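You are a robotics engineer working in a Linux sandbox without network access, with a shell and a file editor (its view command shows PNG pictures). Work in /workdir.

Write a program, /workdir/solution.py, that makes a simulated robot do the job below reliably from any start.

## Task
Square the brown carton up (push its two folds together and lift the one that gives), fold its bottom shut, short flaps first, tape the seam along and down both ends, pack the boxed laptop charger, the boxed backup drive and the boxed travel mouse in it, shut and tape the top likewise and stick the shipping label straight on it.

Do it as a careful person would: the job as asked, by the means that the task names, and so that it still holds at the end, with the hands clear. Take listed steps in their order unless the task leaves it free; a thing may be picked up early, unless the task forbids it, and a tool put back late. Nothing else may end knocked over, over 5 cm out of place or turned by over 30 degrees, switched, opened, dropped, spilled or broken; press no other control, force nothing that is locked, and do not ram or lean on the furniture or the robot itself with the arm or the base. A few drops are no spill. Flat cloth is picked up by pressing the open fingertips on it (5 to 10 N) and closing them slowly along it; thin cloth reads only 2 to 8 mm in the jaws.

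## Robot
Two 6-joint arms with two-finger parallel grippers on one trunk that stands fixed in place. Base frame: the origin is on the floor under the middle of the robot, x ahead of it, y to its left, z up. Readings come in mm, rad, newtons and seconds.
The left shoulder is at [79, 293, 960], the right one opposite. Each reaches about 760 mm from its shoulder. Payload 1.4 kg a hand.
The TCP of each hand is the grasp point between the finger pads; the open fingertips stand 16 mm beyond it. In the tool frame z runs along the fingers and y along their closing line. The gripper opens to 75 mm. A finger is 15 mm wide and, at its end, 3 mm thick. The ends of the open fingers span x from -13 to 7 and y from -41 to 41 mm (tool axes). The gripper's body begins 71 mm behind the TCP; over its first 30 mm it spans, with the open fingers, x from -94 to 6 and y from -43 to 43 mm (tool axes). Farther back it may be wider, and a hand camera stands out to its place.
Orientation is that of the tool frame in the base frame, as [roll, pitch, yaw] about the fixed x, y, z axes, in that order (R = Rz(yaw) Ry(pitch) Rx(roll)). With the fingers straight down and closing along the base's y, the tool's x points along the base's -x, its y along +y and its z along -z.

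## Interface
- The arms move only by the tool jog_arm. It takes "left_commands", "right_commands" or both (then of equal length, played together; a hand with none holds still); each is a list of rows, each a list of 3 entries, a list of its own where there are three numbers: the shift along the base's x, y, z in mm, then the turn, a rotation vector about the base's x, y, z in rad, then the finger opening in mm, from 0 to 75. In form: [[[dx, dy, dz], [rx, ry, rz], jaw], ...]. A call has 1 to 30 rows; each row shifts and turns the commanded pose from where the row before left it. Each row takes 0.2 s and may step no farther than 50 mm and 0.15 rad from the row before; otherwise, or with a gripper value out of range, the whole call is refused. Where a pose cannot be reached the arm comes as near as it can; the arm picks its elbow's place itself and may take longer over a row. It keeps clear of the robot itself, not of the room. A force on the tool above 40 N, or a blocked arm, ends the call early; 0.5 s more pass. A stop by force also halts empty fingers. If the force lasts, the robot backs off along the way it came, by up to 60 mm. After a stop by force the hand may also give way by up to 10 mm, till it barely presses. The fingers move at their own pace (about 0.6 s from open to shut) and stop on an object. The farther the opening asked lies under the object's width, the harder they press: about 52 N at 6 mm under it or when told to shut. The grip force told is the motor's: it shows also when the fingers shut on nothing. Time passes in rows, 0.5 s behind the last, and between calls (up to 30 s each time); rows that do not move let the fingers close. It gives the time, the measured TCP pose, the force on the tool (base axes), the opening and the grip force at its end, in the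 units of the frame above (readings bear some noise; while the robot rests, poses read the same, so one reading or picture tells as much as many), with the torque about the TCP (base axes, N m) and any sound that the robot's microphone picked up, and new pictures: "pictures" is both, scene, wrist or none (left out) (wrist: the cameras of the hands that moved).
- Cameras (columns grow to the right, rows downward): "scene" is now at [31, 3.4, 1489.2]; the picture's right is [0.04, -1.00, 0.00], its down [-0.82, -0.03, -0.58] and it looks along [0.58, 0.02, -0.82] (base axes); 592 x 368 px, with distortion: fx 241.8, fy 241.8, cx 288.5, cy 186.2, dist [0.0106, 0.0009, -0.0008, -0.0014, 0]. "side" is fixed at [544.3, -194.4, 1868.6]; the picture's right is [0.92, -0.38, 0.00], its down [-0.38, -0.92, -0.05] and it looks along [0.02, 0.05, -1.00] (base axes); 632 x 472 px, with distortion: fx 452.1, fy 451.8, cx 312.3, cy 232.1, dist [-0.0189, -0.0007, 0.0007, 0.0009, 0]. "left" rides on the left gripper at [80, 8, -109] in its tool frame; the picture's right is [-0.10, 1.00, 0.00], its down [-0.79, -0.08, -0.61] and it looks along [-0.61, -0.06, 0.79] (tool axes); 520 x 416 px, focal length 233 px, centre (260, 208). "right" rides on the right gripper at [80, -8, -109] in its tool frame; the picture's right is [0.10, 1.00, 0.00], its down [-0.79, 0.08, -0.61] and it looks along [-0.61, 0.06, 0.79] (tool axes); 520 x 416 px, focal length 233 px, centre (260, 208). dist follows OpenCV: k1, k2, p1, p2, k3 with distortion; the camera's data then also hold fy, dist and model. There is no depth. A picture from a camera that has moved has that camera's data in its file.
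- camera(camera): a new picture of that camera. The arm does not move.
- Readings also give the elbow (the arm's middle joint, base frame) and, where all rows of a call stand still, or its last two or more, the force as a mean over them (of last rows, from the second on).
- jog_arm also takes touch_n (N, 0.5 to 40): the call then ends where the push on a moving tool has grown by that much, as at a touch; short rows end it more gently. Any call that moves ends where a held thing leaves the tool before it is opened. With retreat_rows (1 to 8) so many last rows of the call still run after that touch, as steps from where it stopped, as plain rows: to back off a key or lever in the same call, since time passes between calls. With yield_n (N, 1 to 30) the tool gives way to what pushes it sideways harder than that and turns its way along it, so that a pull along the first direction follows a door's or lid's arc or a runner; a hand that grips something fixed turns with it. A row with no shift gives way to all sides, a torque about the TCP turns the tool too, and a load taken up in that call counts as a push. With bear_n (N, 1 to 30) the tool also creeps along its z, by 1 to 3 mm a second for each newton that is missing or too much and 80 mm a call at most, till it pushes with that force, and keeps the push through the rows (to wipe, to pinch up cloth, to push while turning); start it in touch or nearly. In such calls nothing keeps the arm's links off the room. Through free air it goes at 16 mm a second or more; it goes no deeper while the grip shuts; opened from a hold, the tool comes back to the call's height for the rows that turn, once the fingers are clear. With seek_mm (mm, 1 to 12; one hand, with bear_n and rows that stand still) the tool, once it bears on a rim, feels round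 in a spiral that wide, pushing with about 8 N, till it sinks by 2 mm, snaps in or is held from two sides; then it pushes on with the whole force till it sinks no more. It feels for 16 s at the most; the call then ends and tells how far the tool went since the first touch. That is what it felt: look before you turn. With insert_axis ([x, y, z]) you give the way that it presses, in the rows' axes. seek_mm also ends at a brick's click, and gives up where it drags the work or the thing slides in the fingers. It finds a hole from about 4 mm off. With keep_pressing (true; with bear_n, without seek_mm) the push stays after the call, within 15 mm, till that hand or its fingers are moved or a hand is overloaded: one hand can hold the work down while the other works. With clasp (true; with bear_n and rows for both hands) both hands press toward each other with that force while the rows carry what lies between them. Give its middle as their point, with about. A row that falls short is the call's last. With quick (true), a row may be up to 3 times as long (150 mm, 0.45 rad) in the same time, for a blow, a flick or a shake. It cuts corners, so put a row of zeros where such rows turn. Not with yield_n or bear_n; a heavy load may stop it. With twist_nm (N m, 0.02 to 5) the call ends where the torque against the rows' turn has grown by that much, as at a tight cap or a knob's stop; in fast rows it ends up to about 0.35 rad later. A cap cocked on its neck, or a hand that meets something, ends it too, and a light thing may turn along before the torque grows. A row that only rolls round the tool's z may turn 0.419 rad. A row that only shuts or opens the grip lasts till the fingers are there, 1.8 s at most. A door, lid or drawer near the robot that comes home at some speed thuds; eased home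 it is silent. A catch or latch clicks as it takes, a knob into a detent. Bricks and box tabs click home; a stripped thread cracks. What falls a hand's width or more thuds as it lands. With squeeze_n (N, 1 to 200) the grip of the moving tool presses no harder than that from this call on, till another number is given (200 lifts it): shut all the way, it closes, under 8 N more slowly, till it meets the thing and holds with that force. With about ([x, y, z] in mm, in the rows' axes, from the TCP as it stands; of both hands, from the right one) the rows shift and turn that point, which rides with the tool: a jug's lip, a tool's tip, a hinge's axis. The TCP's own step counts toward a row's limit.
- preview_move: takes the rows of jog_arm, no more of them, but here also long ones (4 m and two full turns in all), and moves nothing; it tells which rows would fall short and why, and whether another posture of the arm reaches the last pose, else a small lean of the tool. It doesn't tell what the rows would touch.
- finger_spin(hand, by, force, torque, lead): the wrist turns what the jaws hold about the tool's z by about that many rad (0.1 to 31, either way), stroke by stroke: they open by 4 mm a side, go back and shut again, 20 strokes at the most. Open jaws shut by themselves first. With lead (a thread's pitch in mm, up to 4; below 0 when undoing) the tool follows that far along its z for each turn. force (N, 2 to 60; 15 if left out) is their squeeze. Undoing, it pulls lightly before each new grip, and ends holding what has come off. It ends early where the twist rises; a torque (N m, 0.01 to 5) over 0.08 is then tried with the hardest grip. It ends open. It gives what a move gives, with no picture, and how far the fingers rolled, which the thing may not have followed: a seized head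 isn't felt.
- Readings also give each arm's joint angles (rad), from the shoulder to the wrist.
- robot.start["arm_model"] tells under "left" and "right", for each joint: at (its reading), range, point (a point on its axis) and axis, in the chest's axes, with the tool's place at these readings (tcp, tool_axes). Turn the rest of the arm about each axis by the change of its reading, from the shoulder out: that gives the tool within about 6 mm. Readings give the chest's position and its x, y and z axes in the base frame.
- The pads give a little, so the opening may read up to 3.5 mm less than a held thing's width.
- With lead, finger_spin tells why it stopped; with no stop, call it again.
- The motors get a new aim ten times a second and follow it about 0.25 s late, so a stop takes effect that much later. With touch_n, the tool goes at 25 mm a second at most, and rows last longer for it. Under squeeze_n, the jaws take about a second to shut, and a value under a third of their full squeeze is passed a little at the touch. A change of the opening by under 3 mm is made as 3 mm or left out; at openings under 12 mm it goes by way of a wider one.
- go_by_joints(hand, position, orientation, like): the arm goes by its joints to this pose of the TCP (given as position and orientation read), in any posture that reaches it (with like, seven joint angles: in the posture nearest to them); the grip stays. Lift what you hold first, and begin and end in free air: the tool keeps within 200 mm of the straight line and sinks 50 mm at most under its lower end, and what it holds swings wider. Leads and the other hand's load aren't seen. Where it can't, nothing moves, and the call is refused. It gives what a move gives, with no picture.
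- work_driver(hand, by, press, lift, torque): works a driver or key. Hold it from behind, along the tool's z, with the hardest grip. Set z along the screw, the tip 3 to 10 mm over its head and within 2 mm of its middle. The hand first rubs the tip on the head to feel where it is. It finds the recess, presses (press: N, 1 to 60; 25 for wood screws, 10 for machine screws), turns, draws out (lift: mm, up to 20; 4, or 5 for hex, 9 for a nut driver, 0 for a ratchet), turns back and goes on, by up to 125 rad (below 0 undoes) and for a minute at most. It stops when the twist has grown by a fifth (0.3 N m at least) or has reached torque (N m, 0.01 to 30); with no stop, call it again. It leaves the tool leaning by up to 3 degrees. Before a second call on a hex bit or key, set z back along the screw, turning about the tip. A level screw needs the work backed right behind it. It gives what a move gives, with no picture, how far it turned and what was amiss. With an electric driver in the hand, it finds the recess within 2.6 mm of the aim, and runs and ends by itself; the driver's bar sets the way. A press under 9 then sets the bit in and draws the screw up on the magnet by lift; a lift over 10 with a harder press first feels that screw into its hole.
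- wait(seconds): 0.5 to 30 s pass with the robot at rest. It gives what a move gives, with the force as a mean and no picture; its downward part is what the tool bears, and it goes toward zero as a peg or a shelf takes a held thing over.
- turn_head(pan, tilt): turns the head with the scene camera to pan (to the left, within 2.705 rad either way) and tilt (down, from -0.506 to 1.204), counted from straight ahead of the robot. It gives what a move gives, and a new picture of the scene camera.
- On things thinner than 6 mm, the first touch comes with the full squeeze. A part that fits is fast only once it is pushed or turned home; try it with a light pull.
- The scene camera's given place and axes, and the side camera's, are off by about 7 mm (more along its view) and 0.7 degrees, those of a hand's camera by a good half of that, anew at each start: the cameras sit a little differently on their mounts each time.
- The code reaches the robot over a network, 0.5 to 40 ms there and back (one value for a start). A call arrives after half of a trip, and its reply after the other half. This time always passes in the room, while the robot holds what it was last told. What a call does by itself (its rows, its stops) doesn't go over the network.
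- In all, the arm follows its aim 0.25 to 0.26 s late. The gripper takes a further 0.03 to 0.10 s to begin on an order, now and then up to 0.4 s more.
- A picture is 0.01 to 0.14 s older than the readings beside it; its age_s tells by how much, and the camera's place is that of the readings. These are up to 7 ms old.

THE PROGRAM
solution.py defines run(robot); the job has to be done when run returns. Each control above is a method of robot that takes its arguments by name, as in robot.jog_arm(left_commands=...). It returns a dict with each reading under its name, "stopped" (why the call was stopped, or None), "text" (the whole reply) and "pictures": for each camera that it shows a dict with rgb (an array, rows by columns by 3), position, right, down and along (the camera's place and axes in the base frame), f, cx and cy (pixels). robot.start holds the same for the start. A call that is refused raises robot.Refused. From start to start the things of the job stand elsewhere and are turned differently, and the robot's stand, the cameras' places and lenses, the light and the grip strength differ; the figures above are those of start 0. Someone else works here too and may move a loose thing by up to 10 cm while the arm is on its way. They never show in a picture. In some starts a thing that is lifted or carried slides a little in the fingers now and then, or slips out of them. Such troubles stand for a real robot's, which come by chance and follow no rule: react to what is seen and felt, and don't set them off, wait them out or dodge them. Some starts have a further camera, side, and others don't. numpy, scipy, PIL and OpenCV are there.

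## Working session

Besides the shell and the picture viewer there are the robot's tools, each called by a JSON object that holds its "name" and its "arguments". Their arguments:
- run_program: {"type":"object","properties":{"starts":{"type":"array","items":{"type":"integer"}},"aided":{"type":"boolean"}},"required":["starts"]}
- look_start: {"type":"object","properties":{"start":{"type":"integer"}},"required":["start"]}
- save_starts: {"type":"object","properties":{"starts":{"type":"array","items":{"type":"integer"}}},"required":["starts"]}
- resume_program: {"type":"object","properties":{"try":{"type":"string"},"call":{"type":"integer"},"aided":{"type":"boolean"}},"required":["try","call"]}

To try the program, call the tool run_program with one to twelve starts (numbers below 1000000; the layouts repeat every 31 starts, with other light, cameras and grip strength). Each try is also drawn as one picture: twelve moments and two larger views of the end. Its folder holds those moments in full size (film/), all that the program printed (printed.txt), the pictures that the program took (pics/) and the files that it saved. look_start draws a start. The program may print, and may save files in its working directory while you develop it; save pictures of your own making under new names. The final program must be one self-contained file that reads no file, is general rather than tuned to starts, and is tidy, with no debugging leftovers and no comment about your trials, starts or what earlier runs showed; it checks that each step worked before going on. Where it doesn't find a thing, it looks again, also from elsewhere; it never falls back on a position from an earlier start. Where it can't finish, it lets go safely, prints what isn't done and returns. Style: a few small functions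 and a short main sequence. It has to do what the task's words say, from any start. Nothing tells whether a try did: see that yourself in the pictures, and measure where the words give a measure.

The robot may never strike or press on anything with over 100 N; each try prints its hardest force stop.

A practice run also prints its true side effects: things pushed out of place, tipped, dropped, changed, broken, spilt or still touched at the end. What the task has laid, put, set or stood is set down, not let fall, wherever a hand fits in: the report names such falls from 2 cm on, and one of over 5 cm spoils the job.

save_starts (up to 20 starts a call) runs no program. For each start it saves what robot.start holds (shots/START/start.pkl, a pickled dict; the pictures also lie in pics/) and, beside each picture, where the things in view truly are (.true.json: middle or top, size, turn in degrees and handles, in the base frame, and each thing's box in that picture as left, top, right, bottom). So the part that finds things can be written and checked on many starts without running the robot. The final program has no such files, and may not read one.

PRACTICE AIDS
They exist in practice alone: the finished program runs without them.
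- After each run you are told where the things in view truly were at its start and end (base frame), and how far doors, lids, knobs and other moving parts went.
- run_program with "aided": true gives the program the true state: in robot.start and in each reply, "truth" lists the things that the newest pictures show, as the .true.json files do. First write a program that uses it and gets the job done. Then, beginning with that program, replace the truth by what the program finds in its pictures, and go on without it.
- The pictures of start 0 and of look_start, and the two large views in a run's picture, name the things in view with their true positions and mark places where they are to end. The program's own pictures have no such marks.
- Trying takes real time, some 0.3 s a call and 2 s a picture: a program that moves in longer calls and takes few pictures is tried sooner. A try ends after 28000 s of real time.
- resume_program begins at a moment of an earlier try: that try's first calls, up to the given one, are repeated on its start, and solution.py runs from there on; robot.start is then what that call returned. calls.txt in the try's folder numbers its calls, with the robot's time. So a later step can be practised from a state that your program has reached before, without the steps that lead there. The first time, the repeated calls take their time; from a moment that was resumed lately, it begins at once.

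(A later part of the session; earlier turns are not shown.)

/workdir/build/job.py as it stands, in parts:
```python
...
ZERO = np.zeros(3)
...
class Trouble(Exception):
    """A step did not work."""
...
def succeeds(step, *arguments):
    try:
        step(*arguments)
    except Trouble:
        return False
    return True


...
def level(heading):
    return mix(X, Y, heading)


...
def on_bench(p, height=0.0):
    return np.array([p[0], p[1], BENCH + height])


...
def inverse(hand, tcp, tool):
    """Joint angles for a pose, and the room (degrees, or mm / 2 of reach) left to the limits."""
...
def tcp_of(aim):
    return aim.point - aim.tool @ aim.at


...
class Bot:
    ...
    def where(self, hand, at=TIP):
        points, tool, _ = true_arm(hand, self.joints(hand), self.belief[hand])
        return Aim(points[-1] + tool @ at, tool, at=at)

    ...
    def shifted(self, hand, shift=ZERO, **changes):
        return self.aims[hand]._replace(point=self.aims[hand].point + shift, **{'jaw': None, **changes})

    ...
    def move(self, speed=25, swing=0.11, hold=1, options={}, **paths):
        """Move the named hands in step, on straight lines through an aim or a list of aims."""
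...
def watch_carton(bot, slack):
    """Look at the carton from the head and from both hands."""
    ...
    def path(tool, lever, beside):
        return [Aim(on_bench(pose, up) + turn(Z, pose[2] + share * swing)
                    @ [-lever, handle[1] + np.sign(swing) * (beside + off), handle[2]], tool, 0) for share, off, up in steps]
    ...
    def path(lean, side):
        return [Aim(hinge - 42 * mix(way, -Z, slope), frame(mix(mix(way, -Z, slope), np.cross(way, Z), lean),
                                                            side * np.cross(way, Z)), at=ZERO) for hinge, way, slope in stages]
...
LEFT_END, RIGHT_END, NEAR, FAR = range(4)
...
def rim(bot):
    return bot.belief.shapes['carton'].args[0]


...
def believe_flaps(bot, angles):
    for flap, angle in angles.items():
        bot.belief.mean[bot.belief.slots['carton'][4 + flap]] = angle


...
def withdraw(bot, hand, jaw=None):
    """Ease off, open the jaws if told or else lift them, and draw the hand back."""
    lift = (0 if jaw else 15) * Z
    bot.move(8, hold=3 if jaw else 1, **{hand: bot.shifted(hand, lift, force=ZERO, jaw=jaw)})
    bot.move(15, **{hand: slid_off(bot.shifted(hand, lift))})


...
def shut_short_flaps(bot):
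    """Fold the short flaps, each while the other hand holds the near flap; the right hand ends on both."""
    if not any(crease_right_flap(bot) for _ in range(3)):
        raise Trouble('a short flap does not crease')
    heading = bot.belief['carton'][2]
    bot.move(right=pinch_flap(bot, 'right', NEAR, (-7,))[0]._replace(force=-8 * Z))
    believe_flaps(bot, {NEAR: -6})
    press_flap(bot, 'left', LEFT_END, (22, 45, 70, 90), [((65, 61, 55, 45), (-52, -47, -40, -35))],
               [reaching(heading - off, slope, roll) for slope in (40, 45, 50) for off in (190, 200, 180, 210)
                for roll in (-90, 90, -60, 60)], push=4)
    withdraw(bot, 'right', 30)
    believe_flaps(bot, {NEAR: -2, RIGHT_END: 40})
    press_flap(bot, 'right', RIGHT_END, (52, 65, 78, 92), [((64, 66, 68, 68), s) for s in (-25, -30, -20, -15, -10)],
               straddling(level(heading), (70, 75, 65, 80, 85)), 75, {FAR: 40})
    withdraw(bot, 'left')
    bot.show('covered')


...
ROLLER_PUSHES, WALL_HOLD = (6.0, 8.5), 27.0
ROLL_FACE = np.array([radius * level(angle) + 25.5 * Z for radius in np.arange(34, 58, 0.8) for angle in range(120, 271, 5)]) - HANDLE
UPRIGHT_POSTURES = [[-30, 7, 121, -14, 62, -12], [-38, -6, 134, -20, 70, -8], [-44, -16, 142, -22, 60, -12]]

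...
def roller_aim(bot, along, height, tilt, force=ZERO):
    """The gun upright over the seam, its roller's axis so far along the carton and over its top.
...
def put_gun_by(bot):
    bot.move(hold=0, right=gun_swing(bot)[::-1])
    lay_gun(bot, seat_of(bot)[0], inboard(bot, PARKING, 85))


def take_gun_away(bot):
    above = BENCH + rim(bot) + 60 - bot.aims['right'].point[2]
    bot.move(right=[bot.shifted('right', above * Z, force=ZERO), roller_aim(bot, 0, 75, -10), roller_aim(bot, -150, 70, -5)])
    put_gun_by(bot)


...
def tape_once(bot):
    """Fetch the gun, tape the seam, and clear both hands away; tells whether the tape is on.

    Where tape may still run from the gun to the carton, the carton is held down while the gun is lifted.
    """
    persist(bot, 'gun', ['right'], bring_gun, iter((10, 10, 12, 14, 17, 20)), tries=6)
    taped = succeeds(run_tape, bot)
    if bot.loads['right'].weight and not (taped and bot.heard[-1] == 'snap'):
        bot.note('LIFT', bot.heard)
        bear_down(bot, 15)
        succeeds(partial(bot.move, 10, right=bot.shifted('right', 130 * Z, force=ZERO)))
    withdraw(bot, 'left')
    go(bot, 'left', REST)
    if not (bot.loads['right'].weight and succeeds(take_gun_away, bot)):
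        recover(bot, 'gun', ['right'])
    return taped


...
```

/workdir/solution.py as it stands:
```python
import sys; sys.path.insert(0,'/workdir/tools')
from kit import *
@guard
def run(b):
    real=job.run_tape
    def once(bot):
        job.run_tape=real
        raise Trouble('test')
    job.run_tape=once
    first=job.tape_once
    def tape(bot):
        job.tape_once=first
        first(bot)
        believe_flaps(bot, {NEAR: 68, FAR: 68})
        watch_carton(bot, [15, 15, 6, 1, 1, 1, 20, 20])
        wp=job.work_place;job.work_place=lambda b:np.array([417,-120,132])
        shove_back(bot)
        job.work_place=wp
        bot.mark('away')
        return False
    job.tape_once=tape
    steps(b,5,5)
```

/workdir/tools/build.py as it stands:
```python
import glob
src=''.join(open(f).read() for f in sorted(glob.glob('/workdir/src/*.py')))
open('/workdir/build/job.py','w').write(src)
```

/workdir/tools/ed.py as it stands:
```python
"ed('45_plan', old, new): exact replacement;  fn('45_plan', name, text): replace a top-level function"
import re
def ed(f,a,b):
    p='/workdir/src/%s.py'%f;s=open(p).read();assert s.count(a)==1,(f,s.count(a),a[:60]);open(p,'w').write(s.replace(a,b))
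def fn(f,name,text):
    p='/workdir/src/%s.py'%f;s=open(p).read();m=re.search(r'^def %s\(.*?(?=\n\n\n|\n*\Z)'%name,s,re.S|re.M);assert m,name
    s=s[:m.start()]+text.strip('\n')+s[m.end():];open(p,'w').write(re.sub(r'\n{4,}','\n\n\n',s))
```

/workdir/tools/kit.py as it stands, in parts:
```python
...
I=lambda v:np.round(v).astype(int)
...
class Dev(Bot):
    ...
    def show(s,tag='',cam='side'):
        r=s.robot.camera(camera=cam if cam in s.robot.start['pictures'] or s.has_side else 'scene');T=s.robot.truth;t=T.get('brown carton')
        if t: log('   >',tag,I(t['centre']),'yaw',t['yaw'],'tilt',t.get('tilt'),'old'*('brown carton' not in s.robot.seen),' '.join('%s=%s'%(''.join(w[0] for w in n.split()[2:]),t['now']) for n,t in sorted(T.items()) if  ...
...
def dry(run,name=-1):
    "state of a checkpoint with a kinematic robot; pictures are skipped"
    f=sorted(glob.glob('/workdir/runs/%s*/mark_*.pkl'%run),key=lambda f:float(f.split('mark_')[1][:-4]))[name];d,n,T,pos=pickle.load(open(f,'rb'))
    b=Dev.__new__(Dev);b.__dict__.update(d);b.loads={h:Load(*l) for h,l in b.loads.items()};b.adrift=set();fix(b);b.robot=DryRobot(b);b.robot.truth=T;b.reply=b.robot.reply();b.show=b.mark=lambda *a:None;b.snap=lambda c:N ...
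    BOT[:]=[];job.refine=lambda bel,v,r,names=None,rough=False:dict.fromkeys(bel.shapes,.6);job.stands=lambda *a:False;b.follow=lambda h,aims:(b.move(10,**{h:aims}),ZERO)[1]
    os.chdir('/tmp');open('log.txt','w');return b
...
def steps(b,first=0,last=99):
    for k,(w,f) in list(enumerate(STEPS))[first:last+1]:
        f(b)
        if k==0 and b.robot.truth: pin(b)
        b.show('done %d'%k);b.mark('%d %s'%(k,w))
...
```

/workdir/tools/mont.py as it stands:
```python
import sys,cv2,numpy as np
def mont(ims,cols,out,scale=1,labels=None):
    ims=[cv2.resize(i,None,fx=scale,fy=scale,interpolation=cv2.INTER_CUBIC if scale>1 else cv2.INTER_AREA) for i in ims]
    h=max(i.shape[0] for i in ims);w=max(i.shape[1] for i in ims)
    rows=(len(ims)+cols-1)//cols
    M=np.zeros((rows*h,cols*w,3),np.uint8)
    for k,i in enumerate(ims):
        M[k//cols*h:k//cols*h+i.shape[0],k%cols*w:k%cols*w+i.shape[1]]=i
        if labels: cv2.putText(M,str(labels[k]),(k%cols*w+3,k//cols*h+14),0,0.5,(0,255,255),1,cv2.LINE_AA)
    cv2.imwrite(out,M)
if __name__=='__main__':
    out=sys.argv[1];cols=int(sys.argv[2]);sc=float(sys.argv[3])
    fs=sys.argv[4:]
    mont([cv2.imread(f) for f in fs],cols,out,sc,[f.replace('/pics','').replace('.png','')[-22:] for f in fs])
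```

```bash
cd /workdir && tools/seg 167_start75 "seat 1.01" "fit watch" 170; echo; tools/seg 166_start75 "seat 0.99" "fit watch" 170; tools/seg 165_start75 "MARK 3" "MARK 4" 170 | tail -22; ls runs/167_start75/pics | grep png | head -12 | tr '\n' ' '
```

```text
 # seat 1.01 [0. 1.] 92
 # LIFT []
bear_down:2067 566 l [437 -140 914] e [7 -6 5] [-1 -1 0] F [-1 0 17] g43 
succeeds:35 570 r [606 -308 1134] e [0 -1 7] [0 -1 0] F [-3 1 -5] g22 
withdraw:1717 571 l [438 -142 935] e [8 -8 11] [-2 -2 0] F [2 -1 2] g43 
withdraw:1718 573 l [403 -106 974] e [1 -3 0] [0 0 0] F [1 -1 0] g43 
go:958 577 l [439 300 1339] e [-1 0 1] [0 0 0] F [1 0 1] g43 
take_gun_:2106 583 r [566 -288 982] e [1 -3 3] [0 -1 -1] F [-3 1 -6] g22 
 # swing 20 [518.3 -474.5 997.5]
put_gun_b:2100 593 r [356 -684 795] e [5 -2 7] [-1 -2 1] F [-2 2 -3] g22 
lay_gun:1253 594 r [353 -685 812] e [4 -1 8] [0 -1 1] F [0 0 -3] g22 
lay_gun:1254 596 r [353 -684 778] e [4 0 8] [0 -1 0] F [0 0 -3] g22 
lay_gun:1256 597 r [349 -685 772] e [0 -1 3] [0 0 0] F [0 1 1] g22 
lay_gun:1257 599 r [349 -685 772] e [0 -1 3] [0 0 0] F [0 0 1] g60 
lay_gun:1259 600 r [347 -685 850] e [-2 -1 -4] [0 0 0] F [0 -1 0] g60 
go:958 601 l [438 301 1336] e [-2 1 -2] [0 0 0] F [0 0 0] g43 
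go:958 607 r [439 -300 1335] e [-1 0 -2] [1 1 0] F [0 0 0] g60 
 # ease left 25 (-59, 55, 0)
go:958 613 l [397 -52 1051] e [3 0 2] [0 -1 1] F [-2 2 -3] g75 
 # ease right 25 (42, 55, 0)
go:958 616 r [360 -271 1050] e [-1 -3 1] [0 0 -1] F [0 0 0] g75 
 # fit watch_carton carton 0.45 [415.8 -110.7 136.3 3.7 87.4 88.7 98.3 51.1] ERR along -7.9 across 0.4 yaw 0.9

 # seat 0.99 [0. 1.] 92
once:9 568 r [550 -272 870] e [-1 -3 -2] [0 0 0] F [2 0 -4] g22 
bear_down:2067 569 l [436 -139 916] e [6 -5 7] [-1 -1 0] F [1 -2 8] g43 
once:11 573 r [539 -245 870] e [37 -31 -2] [-5 -7 -1] F [5 -4 -2] g22 
once:11 573 l [400 -97 918] e [10 -7 9] [-2 -2 0] F [0 0 10] g43 
 # LIFT []
bear_down:2067 574 l [398 -94 913] e [7 -4 4] [-1 -2 0] F [-2 1 18] g43 
succeeds:35 577 r [508 -218 1006] e [5 -3 4] [-1 -1 0] F [-2 2 -7] g22 
withdraw:1717 579 l [392 -90 926] e [2 -1 2] [0 0 0] F [1 -1 0] g43 
withdraw:1718 581 l [365 -61 972] e [3 -3 -2] [0 0 0] F [2 -1 -1] g43 
go:958 585 l [443 298 1338] e [3 -2 1] [0 0 0] F [1 0 0] g43 
take_gun_:2106 588 r [565 -287 983] e [0 -2 4] [0 -1 -1] F [-1 1 -6] g22 
 # swing 20 [518.3 -474.5 997.5]
put_gun_b:2100 599 r [353 -682 796] e [2 0 7] [-1 -2 1] F [-2 3 -4] g22 
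lay_gun:1253 600 r [349 -683 811] e [0 0 7] [0 -1 1] F [-2 2 -4] g22 
lay_gun:1254 601 r [352 -683 778] e [3 0 8] [0 -1 0] F [-1 1 -4] g22 
lay_gun:1256 602 r [347 -688 773] e [-2 -4 4] [-1 1 0] F [0 -2 1] g22 
lay_gun:1257 604 r [347 -686 772] e [-2 -3 3] [-1 1 0] F [0 -1 1] g60 
lay_gun:1259 606 r [348 -686 852] e [-1 -2 -2] [0 1 0] F [0 0 -1] g60 
 # RETRY taping
go:958 607 l [442 298 1336] e [2 -2 -2] [0 0 0] F [0 0 0] g43 
go:958 613 r [440 -299 1336] e [0 1 -2] [1 1 0] F [0 0 0] g60 
 # ease left 25 (-59, 55, 0)
go:958 618 l [399 -52 1051] e [5 -1 2] [-1 -1 1] F [-1 0 0] g75 
 # ease right 25 (42, 55, 0)
go:958 621 r [360 -268 1051] e [-1 -1 3] [0 -1 -1] F [0 0 0] g75 
 # fit watch_carton carton 0.53 [471.1 -179.8 130.2 0.2 88.2 89.4 51.4 52.2] ERR along -0.7 across -0.2 yaw -0.1
crease_ne:1876 508 l [395 -118 924] e [5 2 3] [0 -2 1] F [0 0 5] g3 
set_creas:1850 516 l [395 -118 923] e [5 2 2] [0 -2 1] F [0 0 4] g3 
 > held [417 -219 863] yaw -47 tilt 90 bbf=34.3 fbf=74.4 lbf=88.9 lw=89 rbf=88.4 
set_creas:1852 518 l [381 -130 948] e [2 1 0] [-1 0 0] F [0 -1 2] g3 
withdraw:1716 519 l [379 -131 941] e [0 -1 -6] [0 1 0] F [0 0 -1] g30 
withdraw:1717 521 l [359 -101 951] e [0 -3 -3] [-1 0 0] F [0 0 0] g30 
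 > creased [410 -222 861] yaw -49 tilt 90 bbf=34.3 fbf=41 ftf=1.7 lbf=86.4 lw=89.6 rbf=85.7 
 # ease left 12 (-48, 40, 0)
go:956 522 l [368 -100 1023] e [2 -1 -5] [0 -1 0] F [0 -1 -1] g30 
go:957 526 l [432 -138 1019] e [2 -1 3] [-1 0 0] F [-2 2 -2] g75 
 # fit glance carton 0.53 [465.6 -172.4 131.4 -1.9 81.8 75.1 40.6 34.1] ERR along -1.1 across -0.7 yaw 0.2
arrive:717 530 l [433 -131 979] e [-2 1 -2] [0 1 0] F [0 0 1] g75 
arrive:720 531 l [436 -133 984] e [0 0 1] [0 0 0] F [-2 3 -1] g75 
press_lon:1898 532 l [438 -133 965] e [1 1 4] [0 0 0] F [0 0 1] g75 
follow:727 533 l [435 -138 954] e [3 -3 6] [-1 -1 0] F [1 -1 3] g75 
follow:727 535 l [436 -136 945] e [5 -3 6] [-1 -1 0] F [1 -1 4] g65 
follow:727 536 l [432 -133 931] e [4 -1 1] [-1 -1 0] F [-1 1 8] g53 
follow:727 537 l [430 -133 917] e [1 1 -1] [0 0 0] F [-1 1 11] g46 
follow:727 538 l [435 -139 915] e [5 -4 6] [-1 -1 0] F [0 0 16] g43 
 # pressed [2.9 -3.7 5.6]
 > done 4 [411 -222 861] yaw -49 tilt 90 bbf=90.3 fbf=90.3 lbf=90 lw=89.9 rbf=90 
MARK 4 fold the long bottom flaps call 316 t 538.8
365_scene.png 366_right.png 371_right.png 375_right.png 394_scene.png 398_left.png 399_right.png 408_scene.png 412_left.png 413_right.png 418_scene.png 422_left.png 
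```

```bash
cd /workdir && ls runs/167_start75/film; python3 tools/mont.py /tmp/o.png 2 1.1 runs/167_start75/pics/365_scene.png runs/167_start75/pics/394_scene.png runs/167_start75/pics/398_left.png runs/167_start75/pics/399_right.png
```

```text
00_538s.png
01_546s.png
02_609s.png
03_609s.png
04_640s.png
05_659s.png
06_703s.png
07_723s.png
08_759s.png
09_800s.png
10_859s.png
11_869s.png
```

View /tmp/o.png

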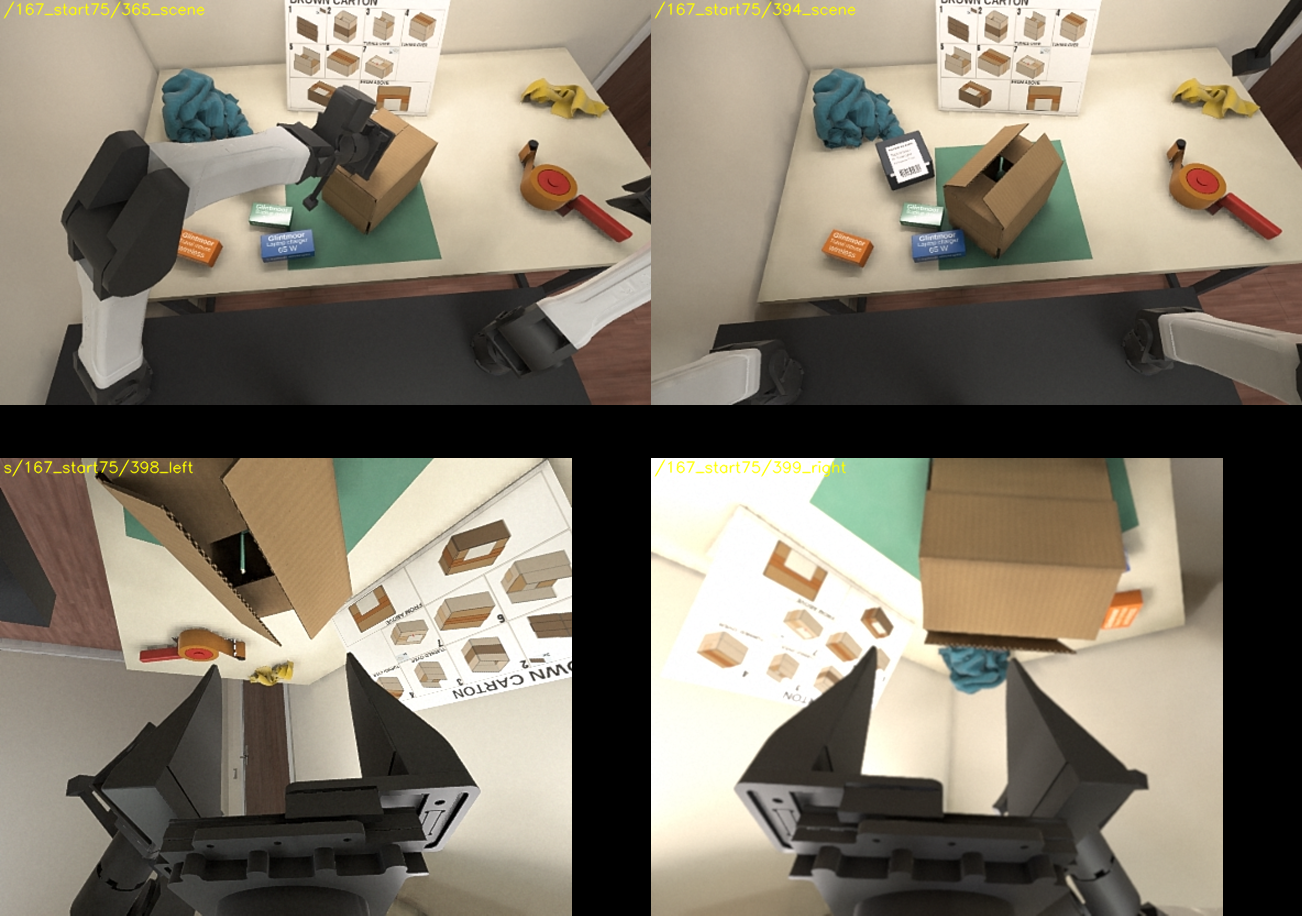

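```bash
cd /workdir && python3 - <<'EOF'
import sys
sys.path.insert(0,'tools')
from ed import *
ed('66_tape','''    withdraw(bot, 'left')
    go(bot, 'left', REST)
    if not''','''    withdraw(bot, 'left', 75 if bot.jaws['left'] else None)
    go(bot, 'left', REST)
    if not''')
ed('66_tape','''ROLL_FACE = np.array([radius * level(angle) + 25.5 * Z for radius in np.arange(34, 58, 0.8) for angle in range(120, 271, 5)]) - HANDLE
''','''ROLL_FACE = np.array([radius * level(angle) + 25.5 * Z - HANDLE
                      for radius in np.arange(34, 58, 0.8) for angle in range(120, 271, 5)])
''')
EOF
tools/sol <<'EOF'
real=job.run_tape
def once(bot):
    job.run_tape=real
    raise Trouble('test')
job.run_tape=once
steps(b,5,5)
EOF
```

```text
(no output)
```

{"name": "resume_program", "arguments": {"try": "165_start75", "call": 316, "aided": true}}

```text
start 75: the program ran to its end; ended at 825 s after 164 calls; force stops 0; side effects: none; picture: runs/168_start75/film.png
truly, at the start (base frame, mm): boxed laptop charger middle [324.0, 47.0, 757.0], turned -87.0 degrees; brown carton inside top [420.0, -121.0, 818.0], turned -131.0 degrees; boxed backup drive middle [408.0, 85.0, 752.0], turned -102.0 degrees; boxed travel mouse middle [334.0, 256.0, 758.0], turned -113.0 degrees; shipping label middle [535.0, 115.0, 815.0], turned -72.0 degrees; brown carton back bottom flap middle [288.0, -204.0, 751.0], turned to 0.0 degrees (shut 90.0, open 0.0); brown carton front bottom flap middle [387.0, -92.0, 742.0], turned to 0.0 degrees (shut 90.0, open 0.0); brown carton right bottom flap middle [271.0, -230.0, 744.0], turned to -0.0 degrees (shut 90.0, open 0.0); brown carton left bottom flap middle [410.0, -72.0, 748.0], turned to 0.0 degrees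 (shut 90.0, open 0.0); brown carton back wall middle [351.0, -260.0, 751.0], turned to 178.0 degrees (shut 90.0, open 0.0); brown carton left wall middle [470.0, -125.0, 748.0], turned to 2.0 degrees (shut 90.0, open 0.0); brown carton back top flap middle [414.0, -315.0, 751.0], turned to 0.0 degrees (shut 90.0, open 0.0); label feeder middle [560.0, 123.0, 777.0], turned -72.0 degrees; brown carton front top flap middle [513.0, -203.0, 742.0], turned to 0.0 degrees (shut 90.0, open 0.0); brown carton left top flap middle [530.0, -177.0, 748.0], turned to 0.0 degrees (shut 90.0, open 0.0)
truly, at the end (base frame, mm): brown carton middle [415.0, -214.0, 861.0], turned -45.0 degrees; boxed laptop charger middle [324.0, 47.0, 757.0], turned -87.0 degrees; brown carton inside top [469.0, -160.0, 901.0], turned -45.0 degrees; boxed backup drive middle [408.0, 85.0, 752.0], turned -102.0 degrees; boxed travel mouse middle [334.0, 256.0, 758.0], turned -113.0 degrees; shipping label middle [535.0, 115.0, 815.0], turned -72.0 degrees; brown carton left bottom flap middle [421.0, -111.0, 903.0], turned to 89.9 degrees (shut 90.0, open 0.0); brown carton front bottom flap middle [442.0, -187.0, 907.0], turned to 90.2 degrees (shut 90.0, open 0.0); brown carton left wall middle [394.0, -84.0, 861.0], turned to 90.0 degrees (shut 90.0, open 0.0); brown carton back bottom flap middle [496.0, -133.0, 907.0], turned to 90.3 degrees (shut 90.0, open 0.0); brown carton right bottom flap middle [517.0, -209.0, 903.0], turned to 90.0 degrees (shut 90.0, open 0.0); brown carton back wall middle [524.0, -106.0, 861.0], turned to 90.0 degrees (shut 90.0, open 0.0); brown carton right wall middle [544.0, -236.0, 861.0], turned to 90.0 degrees (shut 90.0, open 0.0); brown carton left top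 flap middle [394.0, -84.0, 782.0], turned to 0.5 degrees (shut 90.0, open 0.0); brown carton front top flap middle [415.0, -214.0, 778.0], turned to 1.2 degrees (shut 90.0, open 0.0); brown carton right top flap middle [544.0, -236.0, 782.0], turned to 0.0 degrees (shut 90.0, open 0.0)
truly, parts that move: brown carton back bottom flap turns from 90 (shut) to 0 (open) degrees: 0 at the start, 0 to 90.3 on the way, 90.3 at the end; brown carton front bottom flap turns from 90 (shut) to 0 (open) degrees: 0 at the start, 0 to 90.3 on the way, 90.2 at the end; brown carton right bottom flap turns from 90 (shut) to 0 (open) degrees: -0 at the start, -0 to 90 on the way, 90 at the end; brown carton left bottom flap turns from 90 (shut) to 0 (open) degrees: 0 at the start, 0 to 90 on the way, 89.9 at the end; brown carton back wall turns from 90 (shut) to 0 (open) degrees: 178 at the start, 90 to 178 on the way, 90 at the end; brown carton left wall turns from 90 (shut) to 0 (open) degrees: 2 at the start, 2 to 90 on the way, 90 at the end; brown carton back top flap turns from 90 (shut) to 0 (open) degrees: 0 at the start, 0 to 0.6 on the way, 0.4 at the end; brown carton front top flap turns from 90 (shut) to 0 (open) degrees: 0 at the start, 0 to 2 on the way, 1.2 at the end
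```

```bash
cd /workdir && grep -E "seat|RETRY|heard|FAILED|LIFT|shove|watch|TROUBLE|pressed|MARK|withdraw" runs/168_start75/log.txt | sed -E 's/ +/ /g; s/\[ /[/g' | cut -c1-170; cat tools/final.py; python3 tools/build.py && python3 tools/final.py && wc solution.py && grep -n "note\|\.show\|\.mark\|truth\|DEV" solution.py; awk 'length>132{print FILENAME":"FNR": "length}' solution.py
```

```text
 # seat 1.02 [0. 0.5] 92
 # LIFT []
withdraw:1717 572 l [441 -145 927] e [11 -11 18] [-3 -3 0] F [1 0 5] g75 
withdraw:1718 573 l [407 -106 947] e [5 -3 3] [-1 -1 0] F [2 -2 1] g75 
 # RETRY taping
 # fit watch_carton carton 0.43 [418. -110.9 136.3 5.6 87.6 88.7 95.2 51.1] ERR along -9.9 across 0.1 yaw 1.1
shove_bac:2156 634 l [376 -70 938] e [2 -1 -4] [0 0 0] F [0 0 -1] g0 
 # fit watch_carton carton 0.45 [466.6 -159.9 134.9 1.7 86.3 86. 94.1 49.9] ERR along -1.2 across -0.0 yaw 0.4
 # pressed [-0.8 2.8 3.8]
 # seat 0.95 [0. 1.5] 93
 # heard ['rip', 'rip', 'rip']
 # seat 0.99 [0. 1.] 91
 # heard ['rip', 'rip', 'rip', 'rip', 'rip']
withdraw:1717 730 l [432 -123 915] e [3 4 -9] [1 0 0] F [0 0 0] g43 
withdraw:1718 731 l [408 -105 976] e [4 -3 -5] [0 0 0] F [1 0 0] g43 
 # heard ['rip', 'rip', 'rip', 'rip', 'rip', 'rip']
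 # heard ['rip', 'rip', 'rip']
 ~ heard: snap
withdraw:1717 778 l [487 -93 917] e [3 1 -7] [1 0 0] F [0 0 -2] g0 
withdraw:1718 779 l [484 -48 962] e [4 -1 -5] [0 0 1] F [2 -1 -1] g0 
 # fit watch_carton carton 0.47 [466.8 -160.8 135. -0.6 79.8 77.9 90.7 91.2] ERR along -1.6 across -0.2 yaw 0.3
MARK 5 tape the bottom call 480 t 824.8
"build the self-contained program: python3 tools/final.py [out]"
import glob,re,sys,ast
src=''.join(open(f).read() for f in sorted(glob.glob('/workdir/src/*.py')))
out=[l for l in src.split('\n') if not(l.rstrip().endswith('# DEV') or re.match(r'\s*(bot|self|self.bot)\.(note|show|mark)\(',l))]
s='\n'.join(out);ast.parse(s)
assert not re.search(r'\.(note|show|mark|miss|errs)\(|describe',s)
open(sys.argv[1] if len(sys.argv)>1 else '/workdir/solution.py','w').write(s);print(len(out),'lines; longest',max(map(len,out)))
2467 lines; longest 136
  2466  15039 115015 solution.py
solution.py:582: 136
solution.py:1422: 133
```

```bash
cd /workdir && python3 - <<'EOF'
import sys
sys.path.insert(0,'tools')
from ed import *
ed('66_tape',"withdraw(bot, 'left', 75 if bot.jaws['left'] else None)","withdraw(bot, 'left')")
fn('66_tape','take_gun_away','''def take_gun_away(bot, height):
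    """Carry the gun back over the right end, with its roller at a height over the carton, and lay it by."""
    pose = bot.belief['carton']
    roller = bot.where('right', roller_aim(bot, 0, 0, 0).at).point - on_bench(pose, rim(bot))
    bot.move(right=[bot.shifted('right', max(0, height - 15 - roller[2]) * Z, force=ZERO),
                    roller_aim(bot, np.clip(roller @ level(pose[2]), -150, 0), height, -10), roller_aim(bot, -150, height - 5, -5)])
    put_gun_by(bot)
''')
ed('66_tape',"succeeds(take_gun_away, bot)","succeeds(take_gun_away, bot, 75 if taped else 115)")
EOF
python3 tools/build.py; cat > /tmp/d.py <<'EOF'
import sys; sys.path.insert(0,'/workdir/tools')
from kit import *
for run,k in (('165_start75',-1),('165_start87',4),('165_start87',10)):
    b=dry(run,k);b.seat=(0,0);print(rim(b))
    for a,h,t in ((0,115,-10),(-60,115,-10),(-150,110,-5),(120,100,-57),(0,75,-10)):
        aim=roller_aim(b,a,h,t);q,m=inverse('right',tcp_of(aim),aim.tool);print('  ',a,h,I(np.degrees(q)),round(m,1))
EOF
python3 /tmp/d.py; sed -n 582p solution.py; sed -n 1422p solution.py; tools/sol <<'EOF'
real=job.run_tape
def once(bot):
    job.run_tape=real
    raise Trouble('test')
job.run_tape=once
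tape_once(b)
believe_flaps(b, {NEAR: 68, FAR: 68})
watch_carton(b, [15, 15, 6, 1, 1, 1, 20, 20])
b.show('after')
EOF
```

```text
167.0
   0 115 [  9  -5  79  35  62 -20] 40.2
   -60 115 [  0   4  70  38  54 -23] 30.2
   -150 110 [-12  30  33  53  41 -26] 3.8
   120 100 [ 78  -9 113   0 140 -47] 37.8
   0 75 [  9  -9  92  26  62 -20] 57.8
167.0
   0 115 [  9  -4  78  35  62 -20] 39.2
   -60 115 [  0   5  69  38  54 -23] 29.1
   -150 110 [-12  32  30  55  41 -26] 2.5
   120 100 [ 77  -9 113   0 139 -47] 38.6
   0 75 [  9  -8  91  26  62 -20] 56.8
94.5
   0 115 [  9  -9 100  18  62 -20] 60.3
   -60 115 [  1  -1  92  20  54 -23] 52.0
   -150 110 [-12  20  67  29  41 -25] 27.8
   120 100 [ 77  -5 127 -18 139 -48] 39.3
   0 75 [  9 -10 110   9  62 -20] 60.3
            prism('steel', middle - 29 * w + plate, 2 * w), slab('red', middle - 127 * u - 26.5 * v - 15 * w, 64 * u, 10.5 * v, 30 * w)]
            aims, least = best_of(stroke_paths(hand, pose, *push), lambda aims: (ease(hand, aim, aim.jaw, walls) for aim in aims), 9)
```

{"name": "resume_program", "arguments": {"try": "165_start75", "call": 316, "aided": true}}

```text
start 75: the program ran to its end; ended at 614 s after 36 calls; force stops 0; side effects: none; picture: runs/169_start75/film.png
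truly, at the start (base frame, mm): boxed laptop charger middle [324.0, 47.0, 757.0], turned -87.0 degrees; brown carton inside top [420.0, -121.0, 818.0], turned -131.0 degrees; boxed backup drive middle [408.0, 85.0, 752.0], turned -102.0 degrees; boxed travel mouse middle [334.0, 256.0, 758.0], turned -113.0 degrees; shipping label middle [535.0, 115.0, 815.0], turned -72.0 degrees; brown carton back bottom flap middle [288.0, -204.0, 751.0], turned to 0.0 degrees (shut 90.0, open 0.0); brown carton front bottom flap middle [387.0, -92.0, 742.0], turned to 0.0 degrees (shut 90.0, open 0.0); brown carton right bottom flap middle [271.0, -230.0, 744.0], turned to -0.0 degrees (shut 90.0, open 0.0); brown carton left bottom flap middle [410.0, -72.0, 748.0], turned to 0.0 degrees (shut 90.0, open 0.0); brown carton back wall middle [351.0, -260.0, 751.0], turned to 178.0 degrees (shut 90.0, open 0.0); brown carton left wall middle [470.0, -125.0, 748.0], turned to 2.0 degrees (shut 90.0, open 0.0); brown carton back top flap middle [414.0, -315.0, 751.0], turned to 0.0 degrees (shut 90.0, open 0.0); label feeder middle [560.0, 123.0, 777.0], turned -72.0 degrees; brown carton front top flap middle [513.0, -203.0, 742.0], turned to 0.0 degrees (shut 90.0, open 0.0); brown carton left top flap middle [530.0, -177.0, 748.0], turned to 0.0 degrees (shut 90.0, open 0.0)
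truly, at the end (base frame, mm): brown carton middle [404.0, -216.0, 861.0], turned -49.0 degrees; boxed laptop charger middle [324.0, 47.0, 757.0], turned -87.0 degrees; brown carton inside top [462.0, -166.0, 901.0], turned -49.0 degrees; boxed backup drive middle [408.0, 85.0, 752.0], turned -102.0 degrees; boxed travel mouse middle [334.0, 256.0, 758.0], turned -113.0 degrees; shipping label middle [535.0, 115.0, 815.0], turned -72.0 degrees; brown carton front bottom flap middle [427.0, -197.0, 931.0], turned to 51.5 degrees (shut 90.0, open 0.0); brown carton left bottom flap middle [417.0, -114.0, 905.0], turned to 87.1 degrees (shut 90.0, open 0.0); brown carton back bottom flap middle [498.0, -135.0, 931.0], turned to 51.6 degrees (shut 90.0, open 0.0); brown carton left wall middle [392.0, -85.0, 861.0], turned to 89.9 degrees (shut 90.0, open 0.0); brown carton right bottom flap middle [507.0, -218.0, 905.0], turned to 87.1 degrees (shut 90.0, open 0.0); brown carton back wall middle [520.0, -116.0, 861.0], turned to 90.1 degrees (shut 90.0, open 0.0); brown carton right wall middle [532.0, -247.0, 861.0], turned to 89.9 degrees (shut 90.0, open 0.0); brown carton left top flap middle [392.0, -85.0, 782.0], turned to 0.3 degrees (shut 90.0, open 0.0); brown carton front top flap middle [405.0, -216.0, 778.0], turned to 1.4 degrees (shut 90.0, open 0.0); brown carton back top flap middle [520.0, -116.0, 778.0], turned to 0.3 degrees (shut 90.0, open 0.0)
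truly, parts that move: brown carton back bottom flap turns from 90 (shut) to 0 (open) degrees: 0 at the start, 0 to 90.3 on the way, 51.6 at the end; brown carton front bottom flap turns from 90 (shut) to 0 (open) degrees: 0 at the start, 0 to 90.3 on the way, 51.5 at the end; brown carton right bottom flap turns from 90 (shut) to 0 (open) degrees: -0 at the start, -0 to 90 on the way, 87.1 at the end; brown carton left bottom flap turns from 90 (shut) to 0 (open) degrees: 0 at the start, 0 to 90 on the way, 87.1 at the end; brown carton back wall turns from 90 (shut) to 0 (open) degrees: 178 at the start, 90.1 to 178 on the way, 90.1 at the end; brown carton left wall turns from 90 (shut) to 0 (open) degrees: 2 at the start, 2 to 89.9 on the way, 89.9 at the end; brown carton back top flap turns from 90 (shut) to 0 (open) degrees: 0 at the start, 0 to 0.3 on the way, 0.3 at the end; brown carton front top flap turns from 90 (shut) to 0 (open) degrees: 0 at the start, 0 to 1.4 on the way, 1.4 at the end
```

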